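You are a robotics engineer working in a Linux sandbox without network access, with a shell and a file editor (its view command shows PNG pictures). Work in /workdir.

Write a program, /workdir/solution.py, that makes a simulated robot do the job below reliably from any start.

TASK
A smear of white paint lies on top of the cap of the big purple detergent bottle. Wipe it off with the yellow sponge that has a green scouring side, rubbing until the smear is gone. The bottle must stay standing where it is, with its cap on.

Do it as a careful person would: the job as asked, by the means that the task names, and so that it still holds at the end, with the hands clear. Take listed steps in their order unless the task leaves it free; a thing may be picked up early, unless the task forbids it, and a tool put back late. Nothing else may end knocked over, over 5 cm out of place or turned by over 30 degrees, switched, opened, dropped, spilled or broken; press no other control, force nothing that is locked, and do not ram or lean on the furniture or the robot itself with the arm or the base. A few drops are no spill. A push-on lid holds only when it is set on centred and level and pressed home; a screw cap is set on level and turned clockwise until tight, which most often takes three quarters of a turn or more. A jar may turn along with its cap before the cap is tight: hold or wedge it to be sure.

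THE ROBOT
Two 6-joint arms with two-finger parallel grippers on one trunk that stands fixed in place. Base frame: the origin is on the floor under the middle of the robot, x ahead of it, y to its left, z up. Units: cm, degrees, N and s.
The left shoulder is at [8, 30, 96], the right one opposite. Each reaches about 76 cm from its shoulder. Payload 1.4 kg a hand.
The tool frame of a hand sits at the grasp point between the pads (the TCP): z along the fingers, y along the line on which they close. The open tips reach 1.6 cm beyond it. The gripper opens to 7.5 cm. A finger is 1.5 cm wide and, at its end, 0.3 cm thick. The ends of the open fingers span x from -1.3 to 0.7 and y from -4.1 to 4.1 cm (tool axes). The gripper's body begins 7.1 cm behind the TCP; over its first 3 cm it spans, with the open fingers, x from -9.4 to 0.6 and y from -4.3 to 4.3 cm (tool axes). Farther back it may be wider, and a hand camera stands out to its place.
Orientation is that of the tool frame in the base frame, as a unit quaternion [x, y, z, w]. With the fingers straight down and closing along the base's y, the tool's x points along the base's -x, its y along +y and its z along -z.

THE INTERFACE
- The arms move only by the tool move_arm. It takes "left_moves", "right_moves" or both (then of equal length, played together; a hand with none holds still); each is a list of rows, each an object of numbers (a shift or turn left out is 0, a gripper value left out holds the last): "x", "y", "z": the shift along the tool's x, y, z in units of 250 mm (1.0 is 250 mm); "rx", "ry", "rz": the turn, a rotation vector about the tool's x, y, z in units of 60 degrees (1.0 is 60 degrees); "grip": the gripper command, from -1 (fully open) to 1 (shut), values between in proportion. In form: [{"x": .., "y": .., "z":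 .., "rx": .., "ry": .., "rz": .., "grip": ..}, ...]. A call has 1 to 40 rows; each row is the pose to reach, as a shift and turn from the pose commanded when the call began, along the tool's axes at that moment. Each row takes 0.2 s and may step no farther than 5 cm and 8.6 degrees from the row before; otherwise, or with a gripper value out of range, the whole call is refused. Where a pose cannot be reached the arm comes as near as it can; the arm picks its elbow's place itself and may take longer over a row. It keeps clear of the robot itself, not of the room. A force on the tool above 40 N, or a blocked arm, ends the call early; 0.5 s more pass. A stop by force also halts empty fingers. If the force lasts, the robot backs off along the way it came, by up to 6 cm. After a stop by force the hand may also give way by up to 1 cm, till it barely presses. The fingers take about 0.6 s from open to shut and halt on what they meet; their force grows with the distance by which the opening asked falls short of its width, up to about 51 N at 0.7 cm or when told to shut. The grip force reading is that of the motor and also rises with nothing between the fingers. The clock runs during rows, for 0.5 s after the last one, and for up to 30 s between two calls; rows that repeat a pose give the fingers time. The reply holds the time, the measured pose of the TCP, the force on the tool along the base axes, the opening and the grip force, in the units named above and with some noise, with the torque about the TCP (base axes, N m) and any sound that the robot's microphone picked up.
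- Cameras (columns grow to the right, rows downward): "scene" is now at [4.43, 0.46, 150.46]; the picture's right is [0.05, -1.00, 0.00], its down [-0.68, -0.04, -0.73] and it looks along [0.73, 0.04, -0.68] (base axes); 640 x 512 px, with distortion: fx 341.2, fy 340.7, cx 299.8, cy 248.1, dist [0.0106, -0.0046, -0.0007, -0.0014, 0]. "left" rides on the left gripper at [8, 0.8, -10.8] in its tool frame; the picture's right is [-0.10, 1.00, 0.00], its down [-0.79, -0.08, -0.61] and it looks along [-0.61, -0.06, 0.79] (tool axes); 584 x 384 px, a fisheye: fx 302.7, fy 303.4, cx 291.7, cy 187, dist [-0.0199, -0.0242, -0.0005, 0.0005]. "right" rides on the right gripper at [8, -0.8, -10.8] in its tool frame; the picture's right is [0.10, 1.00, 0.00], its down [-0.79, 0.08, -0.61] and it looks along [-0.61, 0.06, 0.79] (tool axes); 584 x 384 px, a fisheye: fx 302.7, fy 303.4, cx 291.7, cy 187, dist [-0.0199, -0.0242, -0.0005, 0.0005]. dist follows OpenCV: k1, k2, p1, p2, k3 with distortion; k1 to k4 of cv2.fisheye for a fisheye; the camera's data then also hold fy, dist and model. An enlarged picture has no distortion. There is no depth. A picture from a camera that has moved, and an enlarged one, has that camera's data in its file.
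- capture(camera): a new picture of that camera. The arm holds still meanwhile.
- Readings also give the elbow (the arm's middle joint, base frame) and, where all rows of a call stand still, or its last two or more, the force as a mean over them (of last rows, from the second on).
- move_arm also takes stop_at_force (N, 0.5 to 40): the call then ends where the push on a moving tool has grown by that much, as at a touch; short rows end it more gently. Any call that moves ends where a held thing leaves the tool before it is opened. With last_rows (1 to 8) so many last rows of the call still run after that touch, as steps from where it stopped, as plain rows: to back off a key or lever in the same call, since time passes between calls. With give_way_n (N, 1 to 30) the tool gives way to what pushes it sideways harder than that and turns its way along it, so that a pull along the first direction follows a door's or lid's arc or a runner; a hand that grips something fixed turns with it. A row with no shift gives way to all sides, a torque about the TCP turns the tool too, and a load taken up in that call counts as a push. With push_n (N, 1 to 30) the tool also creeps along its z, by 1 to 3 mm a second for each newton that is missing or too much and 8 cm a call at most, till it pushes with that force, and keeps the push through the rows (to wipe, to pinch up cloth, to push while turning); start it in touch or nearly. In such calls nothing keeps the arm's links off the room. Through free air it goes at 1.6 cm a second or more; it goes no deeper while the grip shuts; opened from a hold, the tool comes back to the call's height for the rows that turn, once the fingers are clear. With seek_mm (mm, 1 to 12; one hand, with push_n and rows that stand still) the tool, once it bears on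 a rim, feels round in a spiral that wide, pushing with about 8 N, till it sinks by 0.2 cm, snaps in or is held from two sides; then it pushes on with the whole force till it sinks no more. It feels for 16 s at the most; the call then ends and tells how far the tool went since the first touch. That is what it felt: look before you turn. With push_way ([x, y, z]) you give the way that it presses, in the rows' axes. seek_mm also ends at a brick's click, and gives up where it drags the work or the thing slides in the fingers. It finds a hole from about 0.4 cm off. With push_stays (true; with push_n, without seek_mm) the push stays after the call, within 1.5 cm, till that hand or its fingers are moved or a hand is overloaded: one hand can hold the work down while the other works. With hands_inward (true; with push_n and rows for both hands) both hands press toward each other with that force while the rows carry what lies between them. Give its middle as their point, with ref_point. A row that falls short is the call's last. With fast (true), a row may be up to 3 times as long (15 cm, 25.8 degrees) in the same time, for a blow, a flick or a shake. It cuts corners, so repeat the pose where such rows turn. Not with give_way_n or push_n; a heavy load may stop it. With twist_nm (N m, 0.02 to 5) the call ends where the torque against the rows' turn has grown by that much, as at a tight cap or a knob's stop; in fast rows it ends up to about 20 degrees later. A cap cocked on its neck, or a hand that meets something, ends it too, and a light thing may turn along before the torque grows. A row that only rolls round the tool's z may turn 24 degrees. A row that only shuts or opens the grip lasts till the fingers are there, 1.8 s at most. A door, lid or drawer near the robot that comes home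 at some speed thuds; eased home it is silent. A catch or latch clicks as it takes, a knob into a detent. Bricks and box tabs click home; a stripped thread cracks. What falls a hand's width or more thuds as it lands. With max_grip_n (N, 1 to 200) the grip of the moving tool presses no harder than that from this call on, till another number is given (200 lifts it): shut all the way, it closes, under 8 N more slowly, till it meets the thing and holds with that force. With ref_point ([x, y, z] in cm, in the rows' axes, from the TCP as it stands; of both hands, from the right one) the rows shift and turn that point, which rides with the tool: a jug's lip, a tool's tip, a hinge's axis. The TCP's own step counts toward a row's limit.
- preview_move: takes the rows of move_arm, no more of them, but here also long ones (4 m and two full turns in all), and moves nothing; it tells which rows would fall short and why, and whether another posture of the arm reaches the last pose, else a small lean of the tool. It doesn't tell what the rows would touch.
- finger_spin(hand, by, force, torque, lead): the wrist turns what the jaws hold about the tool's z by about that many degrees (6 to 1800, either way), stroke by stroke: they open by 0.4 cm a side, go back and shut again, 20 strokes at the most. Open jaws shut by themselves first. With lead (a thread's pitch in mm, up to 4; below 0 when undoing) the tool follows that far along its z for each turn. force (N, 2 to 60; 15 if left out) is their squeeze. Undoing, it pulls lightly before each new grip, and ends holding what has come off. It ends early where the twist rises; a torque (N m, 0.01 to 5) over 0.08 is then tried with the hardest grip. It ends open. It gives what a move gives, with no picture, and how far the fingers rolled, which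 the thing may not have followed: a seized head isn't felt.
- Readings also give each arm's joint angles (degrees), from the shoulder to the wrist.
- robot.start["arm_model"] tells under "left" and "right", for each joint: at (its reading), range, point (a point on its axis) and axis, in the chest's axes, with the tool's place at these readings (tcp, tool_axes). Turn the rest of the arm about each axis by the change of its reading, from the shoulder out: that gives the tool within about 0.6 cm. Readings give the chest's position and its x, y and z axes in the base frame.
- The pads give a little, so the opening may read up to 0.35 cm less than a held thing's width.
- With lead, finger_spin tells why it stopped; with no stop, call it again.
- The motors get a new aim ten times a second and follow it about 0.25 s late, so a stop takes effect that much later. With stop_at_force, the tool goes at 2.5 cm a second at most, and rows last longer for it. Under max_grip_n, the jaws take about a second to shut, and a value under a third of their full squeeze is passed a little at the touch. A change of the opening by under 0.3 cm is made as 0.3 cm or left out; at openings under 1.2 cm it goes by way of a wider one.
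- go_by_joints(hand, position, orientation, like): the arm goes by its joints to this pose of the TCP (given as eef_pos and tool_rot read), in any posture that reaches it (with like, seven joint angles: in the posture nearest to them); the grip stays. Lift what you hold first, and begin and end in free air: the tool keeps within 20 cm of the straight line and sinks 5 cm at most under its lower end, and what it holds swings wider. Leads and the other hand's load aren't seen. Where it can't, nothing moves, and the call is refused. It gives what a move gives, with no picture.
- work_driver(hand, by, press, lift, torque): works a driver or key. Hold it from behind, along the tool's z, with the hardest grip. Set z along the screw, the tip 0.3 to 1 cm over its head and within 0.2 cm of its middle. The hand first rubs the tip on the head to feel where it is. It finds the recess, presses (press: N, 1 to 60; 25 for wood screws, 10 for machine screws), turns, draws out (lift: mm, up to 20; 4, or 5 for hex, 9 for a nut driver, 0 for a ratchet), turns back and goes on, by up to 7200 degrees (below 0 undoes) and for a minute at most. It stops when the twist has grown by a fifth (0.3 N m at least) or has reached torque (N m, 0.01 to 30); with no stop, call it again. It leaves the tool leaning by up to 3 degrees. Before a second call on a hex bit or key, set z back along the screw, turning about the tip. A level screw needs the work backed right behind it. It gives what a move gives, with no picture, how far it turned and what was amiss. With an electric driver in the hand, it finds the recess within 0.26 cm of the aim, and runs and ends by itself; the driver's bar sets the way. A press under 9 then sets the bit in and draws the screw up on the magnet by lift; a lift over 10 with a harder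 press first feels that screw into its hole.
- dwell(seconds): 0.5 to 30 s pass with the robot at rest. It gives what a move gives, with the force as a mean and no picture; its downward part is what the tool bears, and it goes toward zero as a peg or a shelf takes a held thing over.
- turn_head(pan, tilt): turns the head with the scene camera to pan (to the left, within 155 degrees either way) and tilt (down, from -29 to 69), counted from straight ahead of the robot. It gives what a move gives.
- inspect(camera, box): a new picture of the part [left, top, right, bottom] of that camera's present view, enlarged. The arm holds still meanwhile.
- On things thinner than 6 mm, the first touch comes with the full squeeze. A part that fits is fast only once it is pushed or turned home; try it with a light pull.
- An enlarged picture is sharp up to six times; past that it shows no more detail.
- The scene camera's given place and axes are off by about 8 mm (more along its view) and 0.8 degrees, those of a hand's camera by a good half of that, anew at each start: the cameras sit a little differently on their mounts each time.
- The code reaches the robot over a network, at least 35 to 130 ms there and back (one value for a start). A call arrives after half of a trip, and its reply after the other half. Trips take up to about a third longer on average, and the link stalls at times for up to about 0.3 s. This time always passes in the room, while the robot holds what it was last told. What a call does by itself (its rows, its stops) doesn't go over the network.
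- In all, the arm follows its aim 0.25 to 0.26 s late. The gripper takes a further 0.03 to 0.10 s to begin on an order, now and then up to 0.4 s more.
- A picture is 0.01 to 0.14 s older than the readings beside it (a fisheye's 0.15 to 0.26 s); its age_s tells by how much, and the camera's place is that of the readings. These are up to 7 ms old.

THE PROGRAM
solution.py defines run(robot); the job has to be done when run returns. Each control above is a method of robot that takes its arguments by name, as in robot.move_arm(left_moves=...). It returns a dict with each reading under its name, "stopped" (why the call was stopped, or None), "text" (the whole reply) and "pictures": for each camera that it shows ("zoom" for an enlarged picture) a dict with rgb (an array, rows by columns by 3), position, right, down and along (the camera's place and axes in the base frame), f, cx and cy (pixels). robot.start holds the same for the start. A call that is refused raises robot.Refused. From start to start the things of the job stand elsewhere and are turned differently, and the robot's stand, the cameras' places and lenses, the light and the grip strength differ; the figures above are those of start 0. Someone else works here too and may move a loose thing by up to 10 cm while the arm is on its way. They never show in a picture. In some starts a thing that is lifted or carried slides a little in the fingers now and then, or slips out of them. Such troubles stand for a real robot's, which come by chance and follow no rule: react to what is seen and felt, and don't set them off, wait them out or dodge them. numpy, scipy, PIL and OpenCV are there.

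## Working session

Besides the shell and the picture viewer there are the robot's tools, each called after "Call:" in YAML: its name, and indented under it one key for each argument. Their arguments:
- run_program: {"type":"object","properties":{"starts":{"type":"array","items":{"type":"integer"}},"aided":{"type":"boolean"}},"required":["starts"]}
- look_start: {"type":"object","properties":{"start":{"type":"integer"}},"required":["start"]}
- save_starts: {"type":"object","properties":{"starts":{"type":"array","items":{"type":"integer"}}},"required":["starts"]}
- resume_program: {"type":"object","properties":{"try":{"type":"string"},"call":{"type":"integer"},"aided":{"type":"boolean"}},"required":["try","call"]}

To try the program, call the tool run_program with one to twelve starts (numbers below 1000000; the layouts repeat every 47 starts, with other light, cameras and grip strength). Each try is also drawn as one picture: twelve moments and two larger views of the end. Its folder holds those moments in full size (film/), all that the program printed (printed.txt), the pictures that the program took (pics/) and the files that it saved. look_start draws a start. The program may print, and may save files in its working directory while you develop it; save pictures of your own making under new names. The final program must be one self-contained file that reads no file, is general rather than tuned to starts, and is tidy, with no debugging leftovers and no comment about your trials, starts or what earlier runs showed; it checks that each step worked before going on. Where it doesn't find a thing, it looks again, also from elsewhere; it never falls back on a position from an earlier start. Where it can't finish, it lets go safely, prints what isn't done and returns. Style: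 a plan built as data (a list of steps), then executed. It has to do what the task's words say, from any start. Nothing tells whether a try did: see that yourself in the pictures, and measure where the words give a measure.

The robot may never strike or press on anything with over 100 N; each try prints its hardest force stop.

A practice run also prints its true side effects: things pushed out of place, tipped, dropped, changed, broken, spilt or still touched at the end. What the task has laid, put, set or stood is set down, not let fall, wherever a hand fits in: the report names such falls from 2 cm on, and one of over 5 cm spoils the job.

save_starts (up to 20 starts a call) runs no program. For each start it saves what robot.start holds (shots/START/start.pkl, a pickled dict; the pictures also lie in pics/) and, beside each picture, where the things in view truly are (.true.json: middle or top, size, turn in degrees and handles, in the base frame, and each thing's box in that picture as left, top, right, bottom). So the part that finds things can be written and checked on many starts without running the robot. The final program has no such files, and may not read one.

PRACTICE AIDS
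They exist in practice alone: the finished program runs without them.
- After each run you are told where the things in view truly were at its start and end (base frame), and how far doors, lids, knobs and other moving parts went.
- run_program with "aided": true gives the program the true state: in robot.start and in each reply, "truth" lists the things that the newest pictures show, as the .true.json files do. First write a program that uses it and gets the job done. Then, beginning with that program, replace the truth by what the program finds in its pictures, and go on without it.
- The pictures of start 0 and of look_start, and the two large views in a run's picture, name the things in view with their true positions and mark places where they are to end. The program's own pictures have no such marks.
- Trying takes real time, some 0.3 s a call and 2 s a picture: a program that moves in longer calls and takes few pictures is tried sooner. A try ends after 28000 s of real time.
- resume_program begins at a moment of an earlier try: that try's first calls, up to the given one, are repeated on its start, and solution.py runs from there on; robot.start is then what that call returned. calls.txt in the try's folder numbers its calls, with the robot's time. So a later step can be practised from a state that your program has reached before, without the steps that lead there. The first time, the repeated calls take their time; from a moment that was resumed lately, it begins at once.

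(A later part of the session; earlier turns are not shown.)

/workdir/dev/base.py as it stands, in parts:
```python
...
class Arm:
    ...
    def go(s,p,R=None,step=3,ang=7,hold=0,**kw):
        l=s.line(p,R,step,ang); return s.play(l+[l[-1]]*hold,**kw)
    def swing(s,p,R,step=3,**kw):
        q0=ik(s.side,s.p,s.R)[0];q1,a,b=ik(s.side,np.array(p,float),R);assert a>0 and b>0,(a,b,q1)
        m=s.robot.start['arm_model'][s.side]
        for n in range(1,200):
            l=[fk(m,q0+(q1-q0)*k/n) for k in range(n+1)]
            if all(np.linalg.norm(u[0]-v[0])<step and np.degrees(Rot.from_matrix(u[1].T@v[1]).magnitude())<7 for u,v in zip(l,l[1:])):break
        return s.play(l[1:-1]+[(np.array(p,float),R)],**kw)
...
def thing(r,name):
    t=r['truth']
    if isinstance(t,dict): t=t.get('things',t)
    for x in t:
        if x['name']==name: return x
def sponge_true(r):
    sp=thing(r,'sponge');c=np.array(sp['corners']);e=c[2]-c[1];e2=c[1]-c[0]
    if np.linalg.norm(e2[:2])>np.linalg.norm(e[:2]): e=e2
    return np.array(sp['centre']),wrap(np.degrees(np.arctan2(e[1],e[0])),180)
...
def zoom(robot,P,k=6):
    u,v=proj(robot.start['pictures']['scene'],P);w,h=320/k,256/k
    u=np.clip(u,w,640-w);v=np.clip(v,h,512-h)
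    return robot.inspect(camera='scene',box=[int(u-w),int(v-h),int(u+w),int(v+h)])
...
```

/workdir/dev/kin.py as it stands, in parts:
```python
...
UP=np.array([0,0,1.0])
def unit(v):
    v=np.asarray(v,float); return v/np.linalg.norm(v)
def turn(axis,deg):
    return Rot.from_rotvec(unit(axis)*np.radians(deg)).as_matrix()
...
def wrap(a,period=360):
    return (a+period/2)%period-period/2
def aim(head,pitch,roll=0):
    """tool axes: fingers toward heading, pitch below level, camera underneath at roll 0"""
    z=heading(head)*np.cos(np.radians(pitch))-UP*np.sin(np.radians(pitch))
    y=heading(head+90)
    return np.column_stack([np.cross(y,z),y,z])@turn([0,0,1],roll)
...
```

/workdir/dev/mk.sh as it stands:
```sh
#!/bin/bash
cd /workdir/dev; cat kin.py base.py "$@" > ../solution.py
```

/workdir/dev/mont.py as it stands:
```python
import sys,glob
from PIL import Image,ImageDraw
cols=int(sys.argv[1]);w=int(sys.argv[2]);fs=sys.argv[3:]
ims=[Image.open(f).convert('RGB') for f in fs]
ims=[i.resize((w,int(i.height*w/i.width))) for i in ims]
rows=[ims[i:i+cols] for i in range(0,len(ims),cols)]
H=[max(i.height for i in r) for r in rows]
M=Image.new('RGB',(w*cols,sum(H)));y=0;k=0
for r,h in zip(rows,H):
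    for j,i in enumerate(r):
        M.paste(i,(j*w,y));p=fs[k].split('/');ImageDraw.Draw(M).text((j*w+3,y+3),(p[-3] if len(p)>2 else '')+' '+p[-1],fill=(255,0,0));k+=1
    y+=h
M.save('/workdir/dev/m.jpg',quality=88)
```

View /workdir/dev/m.jpg

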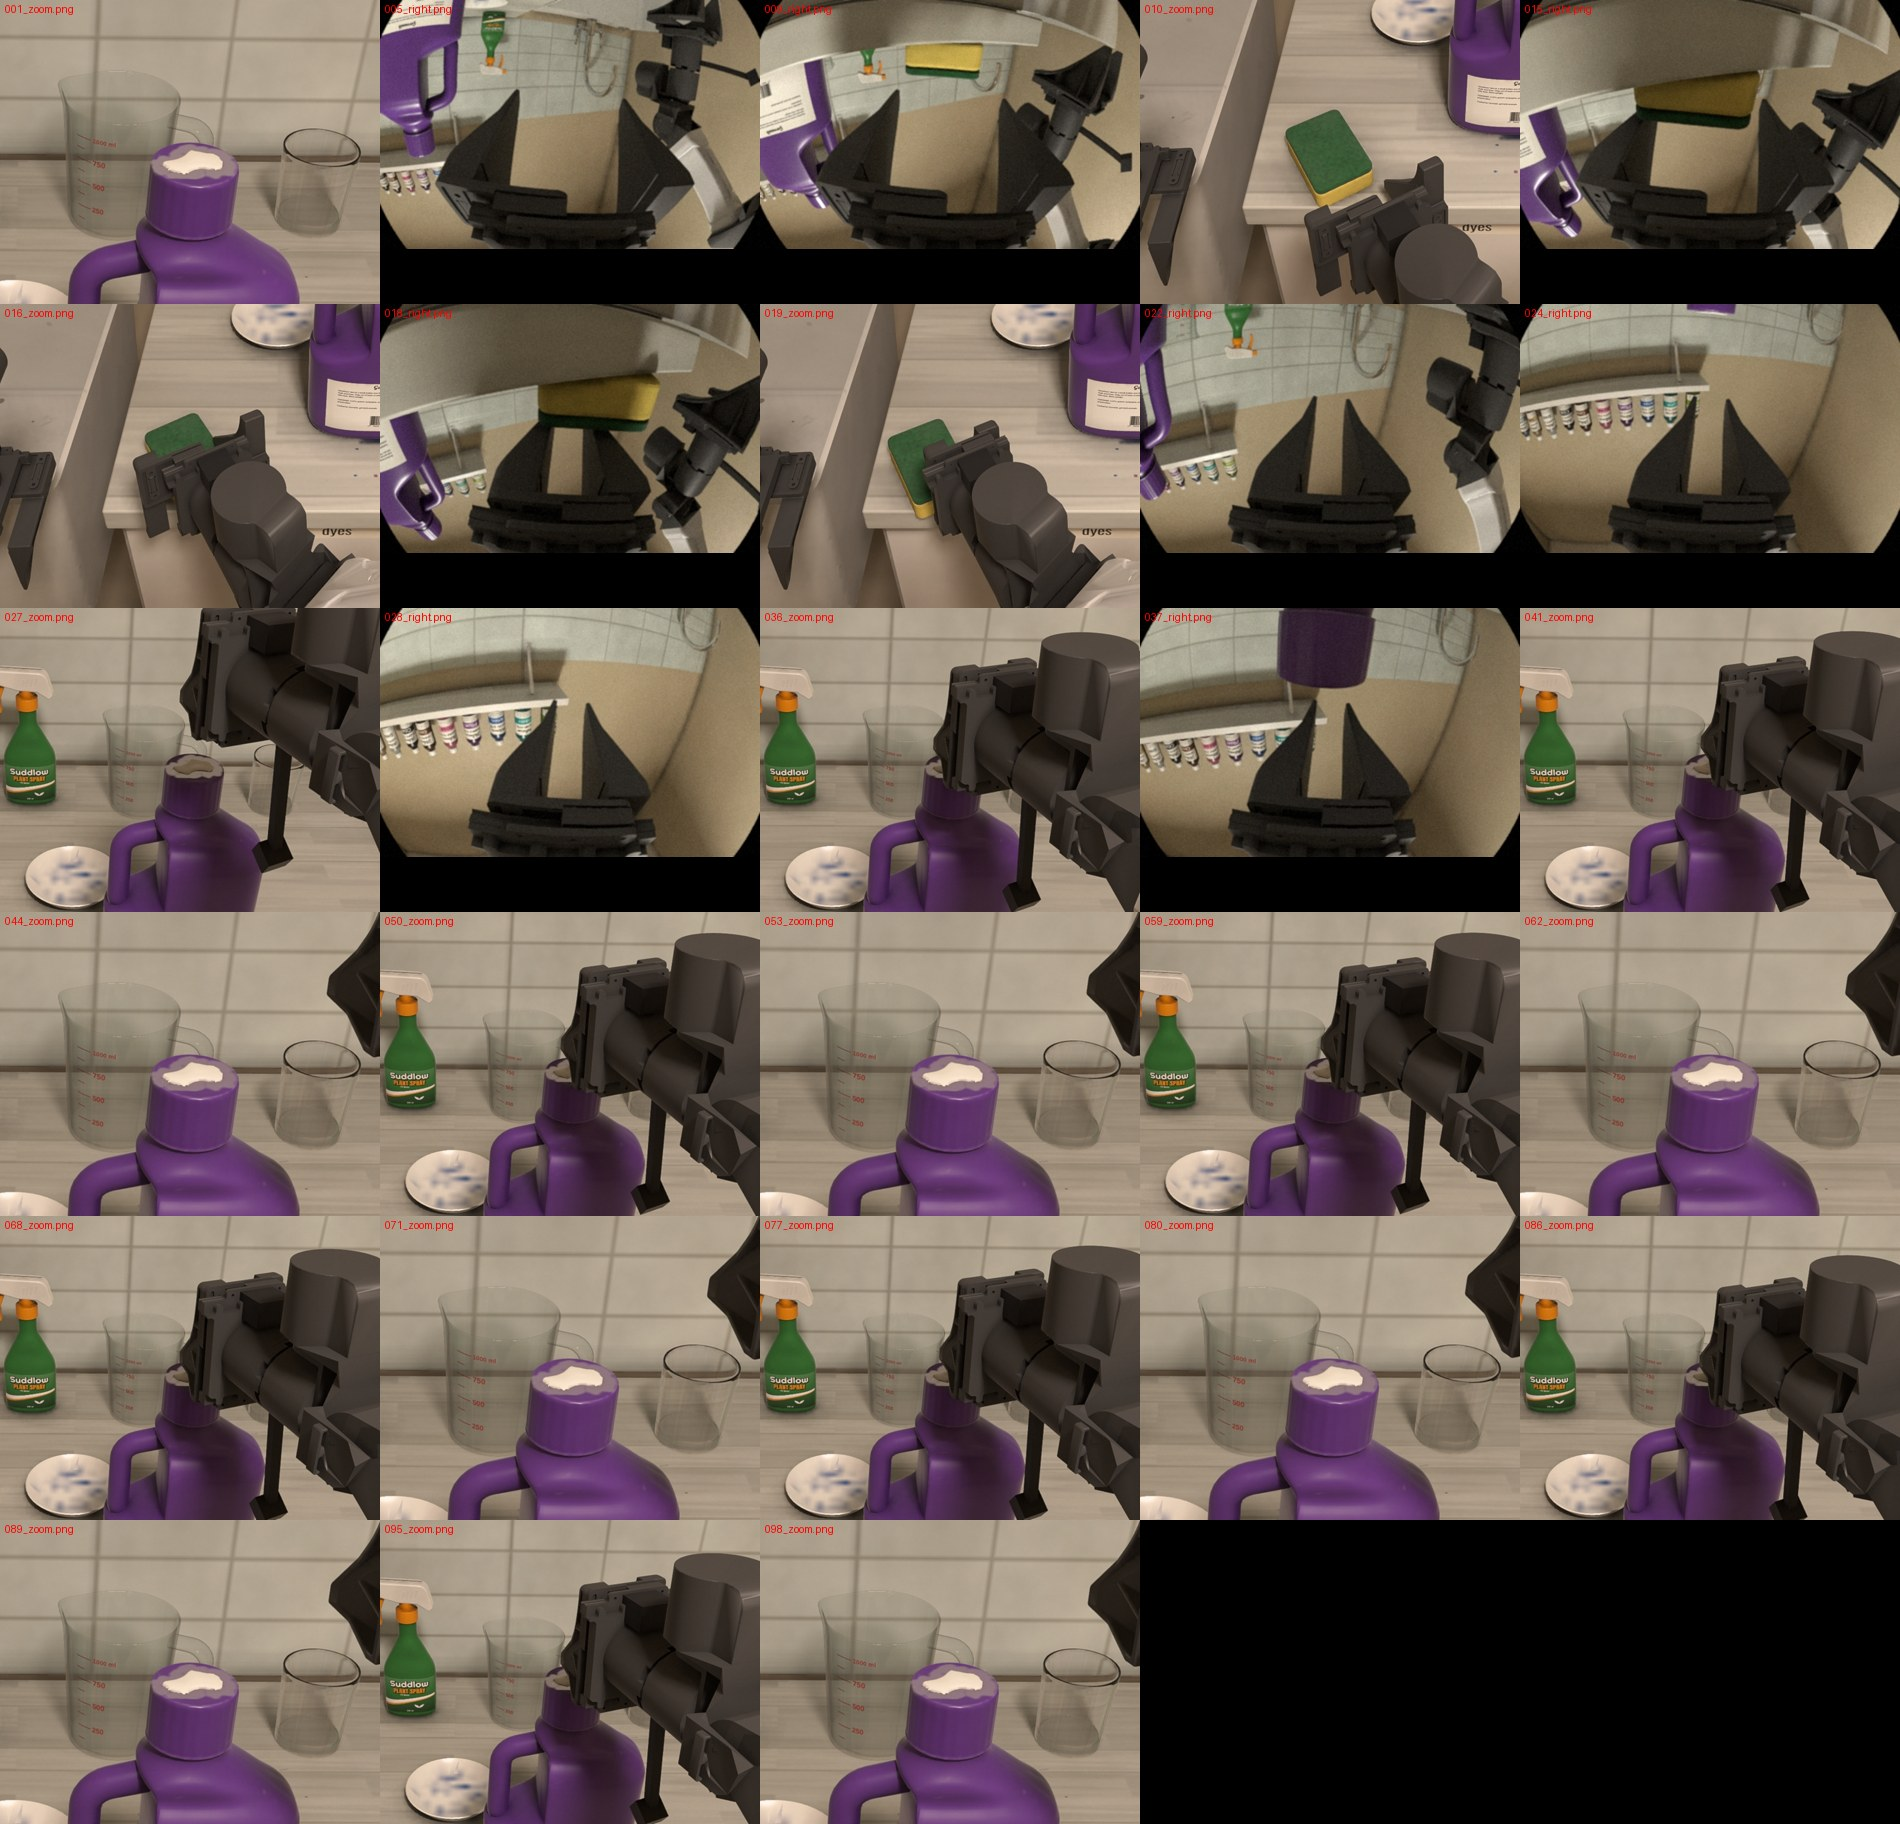

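```bash
cd /workdir; cat >> dev/base.py <<'E'
def keep(name,r):
    pickle.dump(r,open(name+'.pkl','wb'));return r
E
cat > dev/e4.py <<'E'
def run(robot):
    A=Arm(robot,'left')
    C,a=sponge_true(robot.start);B=np.array(thing(robot.start,'laundry detergent')['centre']);B[2]=118.6
    keep('z_sponge',zoom(robot,C));keep('z_cap',zoom(robot,B));keep('z_edge',zoom(robot,[B[0]-12,B[1]+15,90],3))
    A.go(A.p+[-2,0,10],tag='up')
    az=np.degrees(np.arctan2(C[1]-30,C[0]-6));R=aim(az,45);T=C+[0,0,1.6]-R[:,2]*1.6
    A.swing(T-R[:,2]*6+[0,0,4],R,grip=-0.1);keep('l0',robot.capture(camera='left'))
    A.go(T+[0,0,3]);keep('l1',robot.capture(camera='left'))
    for dz in(1.5,1,.5,0,-.5,-1,-1.5,-2):
        A.go(T+[0,0,dz],hold=2,tag='press')
    keep('l2',robot.capture(camera='left'))
    S=np.array([B[0]-9,B[1]+18,0]);d=S-C;d[2]=0;da=wrap(10-a,180)
    if da<-70:da+=180
    da=np.clip(da,-60,60)
    p0=A.p.copy();c0=C.copy()
    for k in range(1,5):
        Q=turn(UP,da*k/4);Rk=Q@aim(az,45+2*k)
        tip=p0+R[:,2]*1.6+d*k/4
        A.go(tip-Rk[:,2]*1.6,Rk,step=.7,ang=3,tag='drag')
        r=keep(f'l{2+k}',robot.capture(camera='left'));print('  want',(c0+d*k/4).round(1),round(a+da*k/4),'is',thing(r,'sponge') and sponge_true(r))
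    A.go(A.p+[0,0,7]);r=keep('l7',robot.capture(camera='left'));print(sponge_true(r))
E
dev/mk.sh e4.py
```

```text
(no output)
```

Call:
run_program:
  starts: [15,2]
  aided: true

```text
start 15: the program ran to its end; ended at 24 s after 27 calls; force stops 0; side effects: sponge tipped; sponge was laid on the spill, not wiped over it; picture: runs/008_start15/film.png
truly, at the start (base frame, cm): sponge middle [62.9, 2.9, 91.6]; canvas patch middle [61.7, -37.7, 90.1], its own corners [[69.5, -46.0, 90.7], [70.0, -30.4, 90.1], [54.3, -29.7, 90.2], [53.8, -45.4, 90.1]], 100% lying open; laundry detergent middle [60.0, -15.0, 104.1], turned 90.0 degrees; lid middle [60.0, -15.0, 116.6], turned 90.0 degrees; teaspoon middle [80.0, -23.0, 90.7], turned 90.0 degrees; acrylic paints drawer middle [63.9, -60.5, 70.3], slid to 0.0 (shut 0.0, open 35.0); dye bottle middle [59.0, 8.8, 56.2], turned -92.0 degrees
truly, at the end (base frame, cm): sponge middle [58.5, 3.5, 93.3]; laundry detergent middle [60.0, -15.0, 104.1], turned 90.0 degrees; canvas patch middle [61.7, -37.7, 90.1], its own corners [[69.5, -46.0, 90.7], [70.0, -30.4, 90.1], [54.3, -29.7, 90.2], [53.8, -45.4, 90.1]], 100% lying open; lid middle [60.0, -15.0, 116.6], turned 90.0 degrees; mixing dish middle [76.0, -3.0, 91.0], turned 90.0 degrees; teaspoon middle [80.0, -23.0, 90.7], turned 90.0 degrees; acrylic paints drawer middle [63.9, -60.5, 70.3], slid to 0.0 (shut 0.0, open 35.0)
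truly, parts that move: acrylic paints drawer slides from 0 (shut) to 350 (open) mm: 0 at the start, 0 to 0 on the way, 0 at the end; small spray bottle trigger turns from 0 (shut) to 20 (open) degrees: -0 at the start, -0 to -0 on the way, -0 at the end
l up       t1.8 cmd[37.7 30.1 98.5] err[-0.02  0.02 -0.54] rot[0.  0.9 0.1] F[-4.5, 0.0, -3.5] w7.5 g0.2
l          t4.8 cmd[ 58.    5.2 102.6] err[-0.3   0.26  0.14] rot[-0.   0.3  0. ] F[-6.7, 3.4, -3.3] w4.09 g0.1
l          t6.1 cmd[61.9  3.4 97.3] err[-0.37  0.16  0.37] rot[-0.1  0.3 -0. ] F[-10.9, 5.3, -2.9] w4.09 g0.0
l press    t7.4 cmd[61.9  3.4 95.8] err[-0.21  0.11 -0.61] rot[ 0.3  1.  -0. ] F[4.9, -1.7, 0.6] w4.09 g0.2
l press    t8.6 cmd[61.9  3.4 95.3] err[-0.08  0.05 -0.5 ] rot[0.2 0.8 0.1] F[4.8, -3.5, 1.1] w4.09 g0.0
l press    t9.8 cmd[61.9  3.4 94.8] err[ 0.07 -0.07 -0.19] rot[-0.2  0.2  0. ] F[7.3, -3.3, 3.4] w4.09 g0.1
l press    t11.0 cmd[61.9  3.4 94.3] err[ 0.11 -0.07  0.26] rot[-0.4 -0.3  0.1] F[5.9, -3.6, 4.0] w4.09 g0.0
l press    t12.2 cmd[61.9  3.4 93.8] err[ 0.17 -0.1   0.61] rot[-0.5 -0.6 -0. ] F[5.5, -3.3, 4.5] w4.09 g0.0
l press    t13.3 cmd[61.9  3.4 93.3] err[ 0.22 -0.13  1.  ] rot[-0.7 -1.1  0. ] F[5.0, -1.6, 4.3] w4.09 g0.0
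l press    t14.6 cmd[61.9  3.4 92.8] err[ 0.35 -0.18  1.3 ] rot[-0.9 -1.4  0.1] F[5.0, -1.4, 4.5] w4.09 g0.0
l press    t15.7 cmd[61.9  3.4 92.3] err[ 0.42 -0.23  1.7 ] rot[-1.1 -1.9 -0.1] F[4.7, -2.3, 5.3] w4.09 g0.0
l drag     t17.5 cmd[59.1  3.6 92.4] err[ 1.84 -0.33  1.96] rot[-1.7 -5.1  1.2] F[1.3, -0.7, 2.0] w4.09 g0.1
  want [59.9  2.9 91.6] 53 is (array([62.4,  2.5, 91.7]), np.float64(57.72435568542235))
l drag     t19.2 cmd[56.3  3.8 92.4] err[ 2.24 -0.1   1.92] rot[-1.2 -5.7  0.9] F[1.3, -0.4, 1.4] w4.11 g0.5
  want [57.   3.  91.6] 39 is (array([60.9,  2.6, 92.7]), np.float64(50.844565877386884))
l drag     t20.9 cmd[53.6  3.9 92.4] err[0.55 0.25 0.77] rot[-0.1 -1.1  1.1] F[-3.6, 0.8, 0.7] w4.09 g0.0
  want [54.   3.  91.6] 24 is (array([59.1,  3.3, 93.4]), np.float64(64.53665493812838))
l drag     t22.6 cmd[50.9  4.  92.5] err[0.13 0.22 0.27] rot[ 0.4 -0.6  0.8] F[-0.2, 0.2, 0.0] w4.09 g0.1
  want [51.   3.  91.6] 10 is (array([58.5,  3.5, 93.3]), np.float64(65.09523119190482))
l          t23.9 cmd[50.9  4.  99.5] err[0.02 0.28 0.32] rot[ 0.3 -0.4  0.3] F[-13.1, 3.8, -5.9] w4.09 g0.2
(array([58.5,  3.5, 93.3]), np.float64(65.09523119190482))

start 2: the program ran to its end; ended at 24 s after 27 calls; force stops 0; side effects: sponge was laid on the spill, not wiped over it; picture: runs/008_start2/film.png
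truly, at the start (base frame, cm): sponge middle [62.2, 18.0, 91.6]; canvas patch middle [61.7, -27.7, 90.1], its own corners [[69.5, -36.0, 90.7], [70.0, -20.4, 90.1], [54.3, -19.7, 90.2], [53.8, -35.4, 90.1]], 100% lying open; laundry detergent middle [60.0, -5.0, 104.1], turned 90.0 degrees; acrylic paints drawer middle [63.9, -50.5, 70.3], slid to 0.0 (shut 0.0, open 35.0); dye bottle middle [59.0, 18.8, 56.2], turned -92.0 degrees; mixing dish middle [76.0, 7.0, 91.0], turned 90.0 degrees; lid middle [60.0, -5.0, 116.6], turned 90.0 degrees; teaspoon middle [80.0, -13.0, 90.7], turned 90.0 degrees
truly, at the end (base frame, cm): sponge middle [52.2, 13.5, 91.6]; canvas patch middle [61.7, -27.7, 90.1], its own corners [[69.5, -36.0, 90.7], [70.0, -20.4, 90.1], [54.3, -19.7, 90.2], [53.8, -35.4, 90.1]], 100% lying open; laundry detergent middle [60.0, -5.0, 104.1], turned 90.0 degrees; mixing dish middle [76.0, 7.0, 91.0], turned 90.0 degrees; lid middle [60.0, -5.0, 116.6], turned 90.0 degrees; acrylic paints drawer middle [63.9, -50.5, 70.3], slid to 0.0 (shut 0.0, open 35.0); teaspoon middle [80.0, -13.0, 90.7], turned 90.0 degrees
truly, parts that move: acrylic paints drawer slides from 0 (shut) to 350 (open) mm: 0 at the start, 0 to 0 on the way, 0 at the end; small spray bottle trigger turns from 0 (shut) to 20 (open) degrees: -0 at the start, -0 to -0 on the way, -0 at the end
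l up       t1.8 cmd[38.  29.8 99.1] err[-0.1  -0.05 -0.56] rot[ 0.1  1.  -0. ] F[-0.6, 0.1, -3.2] w7.51 g0.1
l          t4.0 cmd[ 56.9  19.1 102.6] err[-0.53  0.29  0.1 ] rot[0.  0.4 0.1] F[-7.1, 1.2, -2.4] w4.09 g0.2
l          t5.3 cmd[61.1 18.2 97.3] err[-0.48  0.29  0.17] rot[0.  0.3 0.1] F[-7.5, 2.5, -1.0] w4.09 g0.0
l press    t6.7 cmd[61.1 18.2 95.8] err[-0.09  0.17  0.72] rot[-0.1 -0.4 -0. ] F[-2.2, 2.2, -0.3] w4.09 g0.0
l press    t7.9 cmd[61.1 18.2 95.3] err[-0.02  0.18  0.86] rot[-0.2 -0.7 -0. ] F[-0.6, 0.1, 1.1] w4.09 g0.0
l press    t9.1 cmd[61.1 18.2 94.8] err[0.18 0.12 1.07] rot[-0.3 -1.  -0.1] F[1.9, 0.3, 4.3] w4.09 g0.2
l press    t10.3 cmd[61.1 18.2 94.3] err[0.31 0.1  1.33] rot[-0.4 -1.5  0. ] F[2.0, -1.0, 4.9] w4.09 g0.1
l press    t11.5 cmd[61.1 18.2 93.8] err[0.44 0.04 1.65] rot[-0.4 -1.9  0. ] F[1.4, 0.7, 5.1] w4.09 g0.0
l press    t12.7 cmd[61.1 18.2 93.3] err[ 0.55 -0.01  2.02] rot[-0.5 -2.4  0. ] F[1.8, 0.0, 6.0] w4.09 g0.0
l press    t13.9 cmd[61.1 18.2 92.8] err[ 0.66 -0.04  2.34] rot[-0.5 -2.8  0. ] F[3.0, 0.3, 6.0] w4.09 g0.0
l press    t15.2 cmd[61.1 18.2 92.3] err[ 0.73 -0.06  2.77] rot[-0.7 -3.3  0.1] F[0.1, 0.2, 6.7] w4.09 g0.0
l drag     t17.1 cmd[58.4 17.2 92.4] err[2.45 0.66 3.01] rot[ 0.1 -7.1  2.1] F[6.8, -0.1, 4.6] w4.09 g0.0
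  want [59.4 16.8 91.6] 59 is (array([62.2, 17.7, 91.6]), np.float64(68.91624541761934))
l drag     t19.0 cmd[55.8 16.2 92.4] err[3.14 0.31 2.95] rot[-0.5 -8.7  1.2] F[6.8, -0.2, 4.2] w4.09 g0.1
  want [56.6 15.5 91.6] 44 is (array([60.1, 16. , 91.6]), np.float64(47.25457496593498))
l drag     t20.9 cmd[53.3 15.1 92.4] err[3.18 0.21 2.69] rot[-1.  -8.8  0.9] F[4.4, -0.1, 2.9] w4.09 g0.1
  want [53.8 14.2 91.6] 29 is (array([57.2, 14.7, 91.6]), np.float64(32.27564431457763))
l drag     t22.9 cmd[50.7 13.9 92.5] err[2.48 0.08 2.51] rot[-1.2 -7.5  0.7] F[0.3, 1.0, 2.9] w4.09 g0.1
  want [51.  13.  91.6] 14 is (array([53.5, 13.4, 91.6]), np.float64(16.032339353935967))
l          t24.2 cmd[50.7 13.9 99.5] err[-0.06  0.34  0.12] rot[ 0.5 -0.6  0.3] F[-12.4, 1.0, -4.6] w4.09 g0.0
(array([52.2, 13.5, 91.6]), np.float64(15.422161318738674))
```

```bash
cd /workdir; ls runs/* -d; ls $(ls -d runs/* | tail -1); python3 dev/mont.py 4 400 $(for d in $(ls -d runs/* | tail -2); do ls $d/pics/*left.png | sed -n '3p;4p;6p;8p'; done)
```

```text
runs/004_start16
runs/005_start16
runs/006_start16
runs/007_start27
runs/008_start15
runs/008_start2
calls.txt
film
film.png
l0.pkl
l1.pkl
l2.pkl
l3.pkl
l4.pkl
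l5.pkl
l6.pkl
l7.pkl
pics
printed.txt
solution.py
z_cap.pkl
z_edge.pkl
z_sponge.pkl
```

View /workdir/dev/m.jpg

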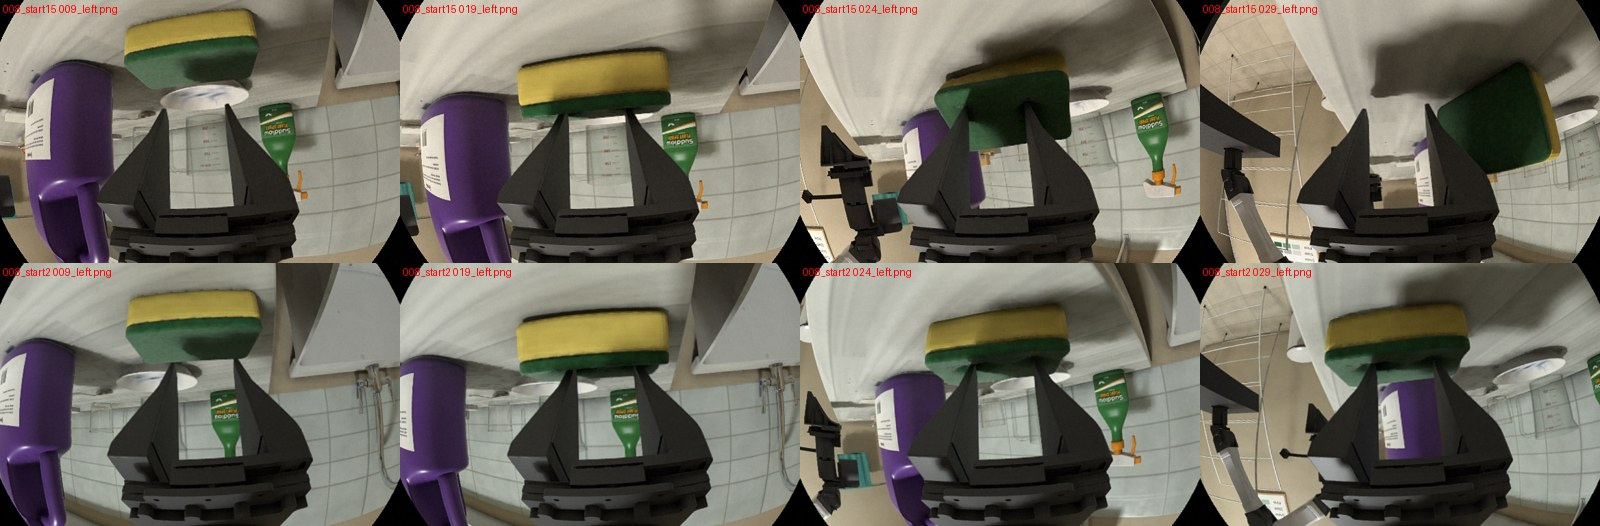

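```bash
cd /workdir/dev; cat > data.py <<'E'
import pickle,json,glob,numpy as np,cv2
from PIL import Image
def shot(s):
    st=pickle.load(open(f'/workdir/shots/{s}/start.pkl','rb'))
    return st,{x['name']:x for x in json.load(open(f'/workdir/shots/{s}/pics/000_scene.true.json'))['things']}
def pic(f):
    c=json.load(open(f[:-4]+'.json'));c={k:(np.array(v) if isinstance(v,list) else v) for k,v in c.items()}
    c['rgb']=np.array(Image.open(f).convert('RGB'));return c
def true_sponge(sp):
    c=np.array(sp['corners']);e=c[2]-c[1];e2=c[1]-c[0]
    if np.linalg.norm(e2[:2])>np.linalg.norm(e[:2]): e=e2
    return np.array(sp['centre']),(np.degrees(np.arctan2(e[1],e[0]))+90)%180-90
E
cat > col.py <<'E'
from data import *
out={k:[] for k in('green','yellow','purple','counter','wall','frame','teal','spray')};fs=[]
for s in range(60):
    st,t=shot(s);c=st['pictures']['scene'];im=c['rgb'];fs.append(c['f'])
    hsv=cv2.cvtColor(im.astype('f4')/255,cv2.COLOR_RGB2HSV)
    l,tp,r,b=t['sponge']['box'] if 'box' in t['sponge'] else (0,0,1,1)
    p=hsv[tp:b,l:r].reshape(-1,3);p=p[p[:,1]>.3]
    if len(p)<20: print('none',s);continue
    out['green'].append(np.median(p[p[:,0]>85],0));out['yellow'].append(np.median(p[(p[:,0]<70)&(p[:,1]>.45)],0))
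    l,tp,r,b=t['laundry detergent']['box'];p=hsv[tp:b,l:r].reshape(-1,3);out['purple'].append(np.median(p[(p[:,0]>240)&(p[:,0]<310)&(p[:,1]>.3)],0))
    B=np.array(t['laundry detergent']['centre']);B[2]=90
    for k,d in dict(counter=(-10,0,0),wall=(45,45,55),frame=(33,-48,4),teal=(25,-44,2),spray=(35,22,9)).items():
        q=B+d-c['position'];z=q@c['along'];u,v=int(c['cx']+c['f']*(q@c['right'])/z),int(c['cy']+c['f']*(q@c['down'])/z)
        if 2<u<637 and 2<v<509: out[k].append(np.median(hsv[v-2:v+3,u-2:u+3].reshape(-1,3),0))
np.set_printoptions(precision=2,suppress=True)
for k,v in out.items(): print(k,len(v),np.nanmin(v,0),np.nanmedian(v,0),np.nanmax(v,0))
print(min(fs),max(fs))
for s in range(60):
    st,_=shot(s)
    if abs(st['left_eef_pos'][0]-39.8)>1 or abs(st['right_eef_pos'][0]-39.8)>1: print(s,st['left_eef_pos'],st['right_eef_pos'])
print({(round(shot(s)[0]['pictures']['left']['f']),round(shot(s)[0]['pictures']['right']['f'])) for s in range(60)})
E
python3 col.py; cd ..; python3 dev/mont.py 3 640 runs/008_start15/pics/00[123]_zoom.png runs/008_start2/pics/00[123]_zoom.png
```

```text
green 60 [106.83   0.33   0.28] [120.     0.38   0.35] [133.17   0.43   0.4 ]
yellow 60 [42.    0.51  0.48] [46.01  0.55  0.61] [52.    0.61  0.78]
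purple 60 [267.63   0.46   0.33] [277.01   0.51   0.41] [290.77   0.54   0.49]
counter 60 [26.4   0.02  0.6 ] [41.3   0.12  0.74] [93.33  0.23  0.87]
wall 38 [30.61  0.22  0.49] [36.68  0.31  0.59] [45.88  0.4   0.71]
frame 60 [33.83  0.27  0.24] [37.45  0.52  0.57] [161.82   0.79   0.77]
teal 60 [31.58  0.11  0.38] [145.74   0.42   0.49] [160.     0.51   0.58]
spray 60 [37.71  0.06  0.28] [110.32   0.48   0.36] [123.4    0.57   0.58]
265.7 355.3
1 [39.77, 30.36, 88.59] [30.7, -30.17, 88.42]
4 [39.78, 29.73, 88.56] [30.87, -29.89, 88.48]
7 [39.8, 29.75, 88.54] [30.68, -29.82, 88.45]
16 [39.72, 29.77, 88.6] [30.73, -29.78, 88.46]
17 [39.77, 30.17, 88.51] [30.29, -30.15, 88.45]
20 [39.8, 30.28, 88.57] [30.3, -30.16, 88.47]
21 [39.57, 30.22, 88.71] [30.72, -29.97, 88.44]
30 [39.81, 30.19, 88.51] [30.27, -29.96, 88.42]
41 [39.34, 30.25, 88.61] [30.36, -30.24, 88.41]
43 [39.64, 29.94, 88.76] [30.59, -29.74, 88.42]
45 [39.89, 29.72, 88.59] [30.69, -29.81, 88.46]
48 [39.79, 30.09, 88.61] [30.68, -30.01, 88.45]
51 [39.79, 29.73, 88.55] [30.89, -29.9, 88.51]
54 [39.8, 30.21, 88.54] [30.65, -30.24, 88.42]
{(303, 303)}
```

View /workdir/dev/m.jpg

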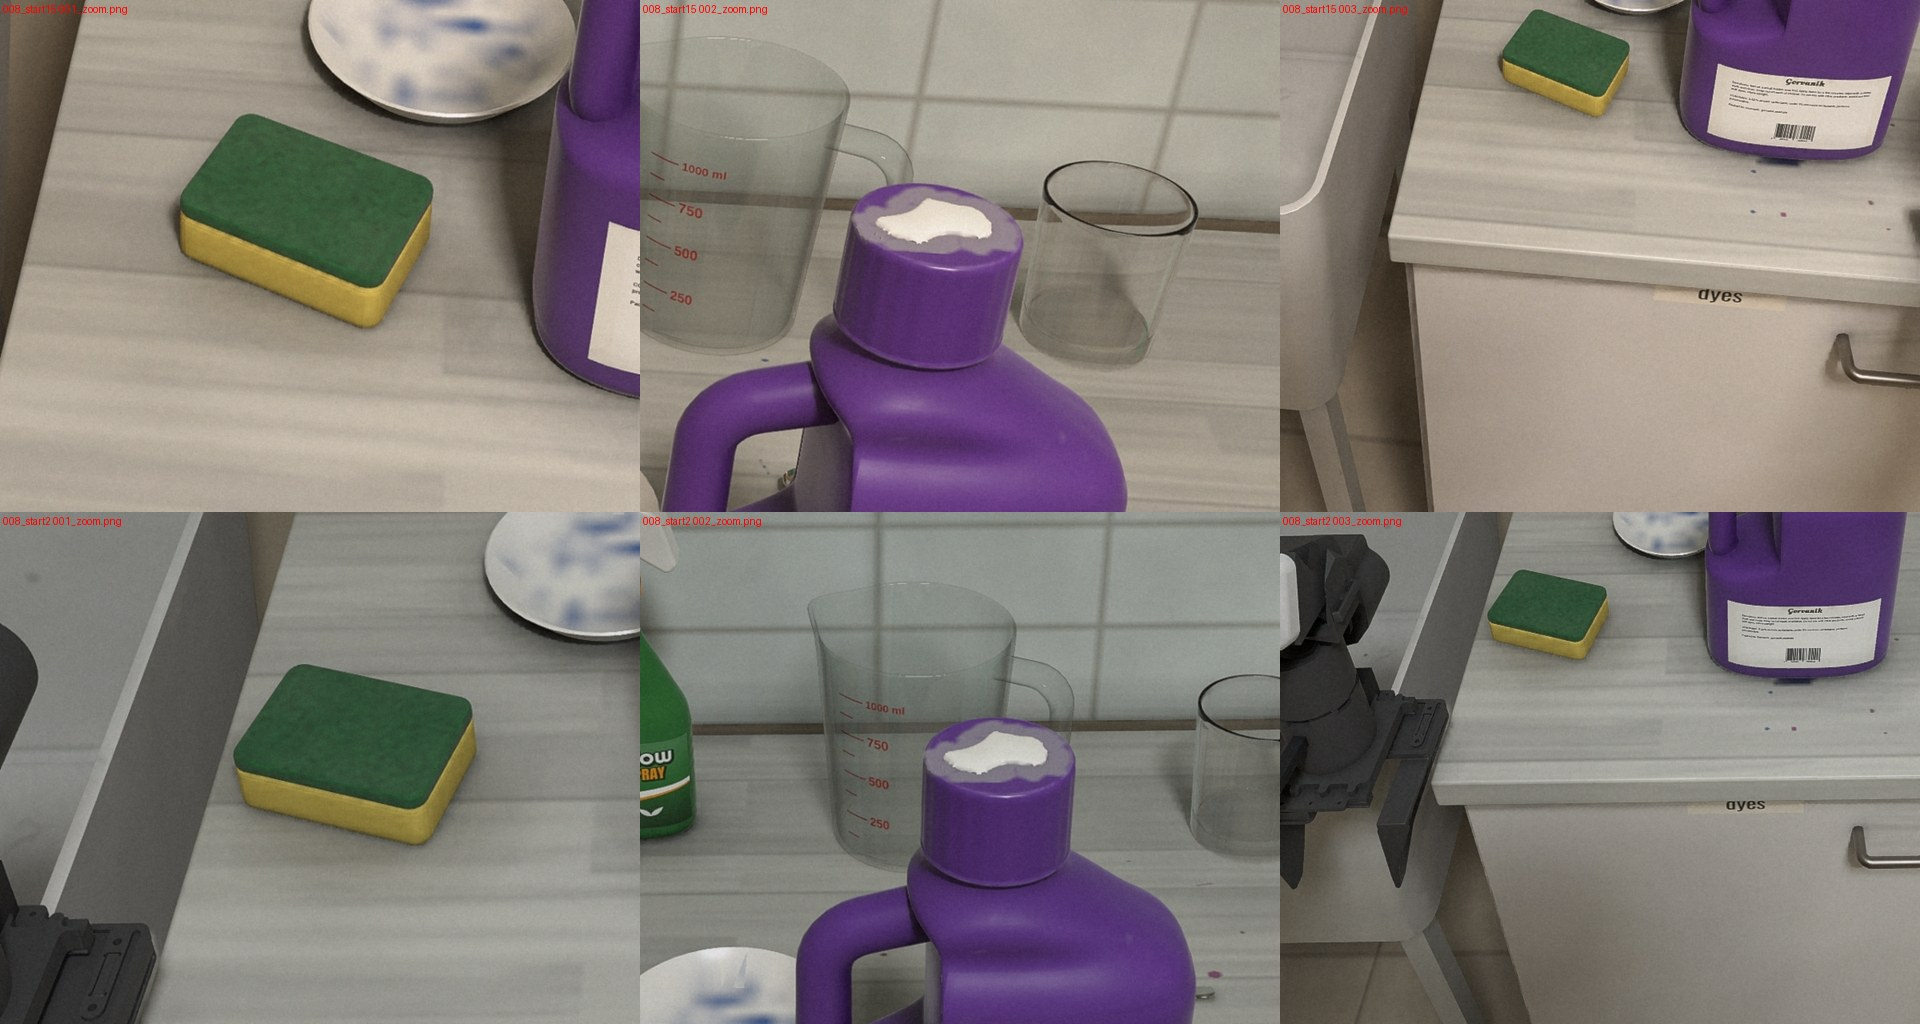

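```bash
cd /workdir/dev; cat > vis.py <<'E'
import cv2
from scipy.optimize import least_squares
SPONGE=np.array([9.0,6.0,3.2]); SCOUR=0.8
CAP_R,CAP_H=2.9,4.0
def axes(cam): return np.array([cam['right'],cam['down'],cam['along']],float)
def lens(cam):
    K=np.array([[cam['f'],0,cam['cx']],[0,cam.get('fy',cam['f']),cam['cy']],[0,0,1.]])
    return K,np.array(cam.get('dist',np.zeros(4)),float)
def project(cam,P):
    P=np.asarray(P,float);d=(P.reshape(-1,3)-cam['position'])@axes(cam).T
    K,k=lens(cam);r=np.hypot(d[:,0],d[:,1])+1e-9
    if cam.get('model')=='fisheye':
        t=np.minimum(np.arctan2(r,d[:,2]),1.4);s=t*np.polyval([*k[::-1],1],t*t)/r
        xy=d[:,:2]*s[:,None]
    else:
        xy=d[:,:2]/np.maximum(d[:,2:],1e-3);q=np.minimum((xy**2).sum(1),3)
        xy=xy*(1+k[0]*q+k[1]*q*q)[:,None]
    return (xy*K[[0,1],[0,1]]+K[:2,2]).reshape(P.shape[:-1]+(2,))
def ray(cam,uv):
    K,k=lens(cam);p=np.asarray(uv,float).reshape(-1,1,2)
    xy=(cv2.fisheye if cam.get('model')=='fisheye' else cv2).undistortPoints(p,K,k).reshape(-1,2)
    d=np.c_[xy,np.ones(len(xy))]@axes(cam)
    return (d/np.linalg.norm(d,axis=1,keepdims=True)).reshape(np.shape(uv)[:-1]+(3,))
def sample(cam,P):
    uv=project(cam,P).astype(np.float32)
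    return cv2.remap(cam['rgb'],uv[...,0],uv[...,1],cv2.INTER_LINEAR)
def facing(cam,point,radius,n=400):
    """undistorted upright view centred on point"""
    d=np.asarray(point,float)-cam['position'];along=unit(d);right=unit(np.cross(along,UP));down=np.cross(along,right)
    f=n/2/min(radius/np.linalg.norm(d),1.2);u,v=np.meshgrid(*[(np.arange(n)-n/2)/f]*2)
    rgb=sample(cam,cam['position']+along+u[...,None]*right+v[...,None]*down)
    return dict(rgb=rgb,position=cam['position'],right=right,down=down,along=along,f=f,cx=n/2,cy=n/2)
def colours(rgb,blur=1.0):
    h,s,v=cv2.split(cv2.cvtColor(cv2.GaussianBlur(rgb.astype(np.float32)/255,(0,0),blur),cv2.COLOR_RGB2HSV))
    lit=v>0.07
    return dict(green=(h>75)&(h<165)&(s>0.27)&lit,yellow=(h>38)&(h<=75)&(s>0.45)&(v>0.12),
                purple=(h>245)&(h<320)&(s>0.28)&lit,dark=(v<0.27)&(s<0.45)|~lit)
def slab(z0,z1,size=SPONGE,r=0.8,b0=0.0,b1=0.0):
    a=np.radians(np.arange(0,91,22.5));pts=[]
    for z,inset in((z0,b0),(z0+b0*.3,b0*.3),(z0+b0,0),(z1-b1,0),(z1-b1*.3,b1*.3),(z1,b1)):
        for sx in(1,-1):
            for sy in(1,-1):
                pts.append(np.c_[sx*(size[0]/2-r+(r-inset)*np.cos(a)),sy*(size[1]/2-r+(r-inset)*np.sin(a)),z+0*a])
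    return np.unique(np.vstack(pts),axis=0)
def outside(cam,solid,pix):
    """signed distance of pixels from the outline of a convex solid"""
    uv=project(cam,solid);h=uv[cv2.convexHull(uv.astype(np.float32),returnPoints=False)[:,0]]
    e=np.roll(h,-1,0)-h;n=np.c_[e[:,1],-e[:,0]];n/=np.linalg.norm(n,axis=1,keepdims=True)+1e-12
    return (pix@n.T-(n*h).sum(1)).max(1)
def grow(m,k): return cv2.dilate(m.astype(np.uint8),cv2.getStructuringElement(cv2.MORPH_ELLIPSE,(2*k+1,2*k+1)))>0
def shrink(m,k): return ~grow(~m,k)
def outline(m,hidden,step=4):
    cs=cv2.findContours(m.astype(np.uint8),cv2.RETR_EXTERNAL,cv2.CHAIN_APPROX_NONE)[0]
    if not cs: return np.zeros((0,2))
    p=np.vstack(cs)[::step,0];return p[~hidden[p[:,1],p[:,0]]].astype(float)
def blobs(m,least=1):
    n,lab,st,_=cv2.connectedComponentsWithStats(m.astype(np.uint8))
    return [lab==i for i in np.argsort(-st[:,4]) if i and st[i,4]>=least]
E
cat > t1.py <<'E'
exec(open('kin.py').read()+open('vis.py').read())
from data import *
tiles=[]
def show(cam,C):
    v=facing(cam,C,8);c=colours(v['rgb']);o=v['rgb'].copy()
    for k,col in(('green',(0,255,0)),('yellow',(255,255,0)),('dark',(0,0,255)),('purple',(255,0,255))):
        o[c[k]&~shrink(c[k],1)]=col
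    tiles.append(o)
for s in(15,2):
    for n in('z_sponge','l0','l1','l7'):
        r=pickle.load(open(f'../runs/008_start{s}/{n}.pkl','rb'));cam=list(r['pictures'].values())[0]
        show(cam,[x for x in r['truth'] if x['name']=='sponge'][0]['centre'])
for f in('009','015'): show(pic(f'../runs/007_start27/pics/{f}_right.png'),[51.4,11.4,91.6])
show(pic(f'../runs/007_start27/pics/037_right.png'),[60,-10,117])
show(pic(f'../runs/007_start27/pics/001_zoom.png'),[60,-10,117])
Image.fromarray(np.vstack([np.hstack(tiles[i:i+4]) for i in range(0,12,4)])).save('m.jpg',quality=90)
E
python3 t1.py
```

```text
(no output)
```

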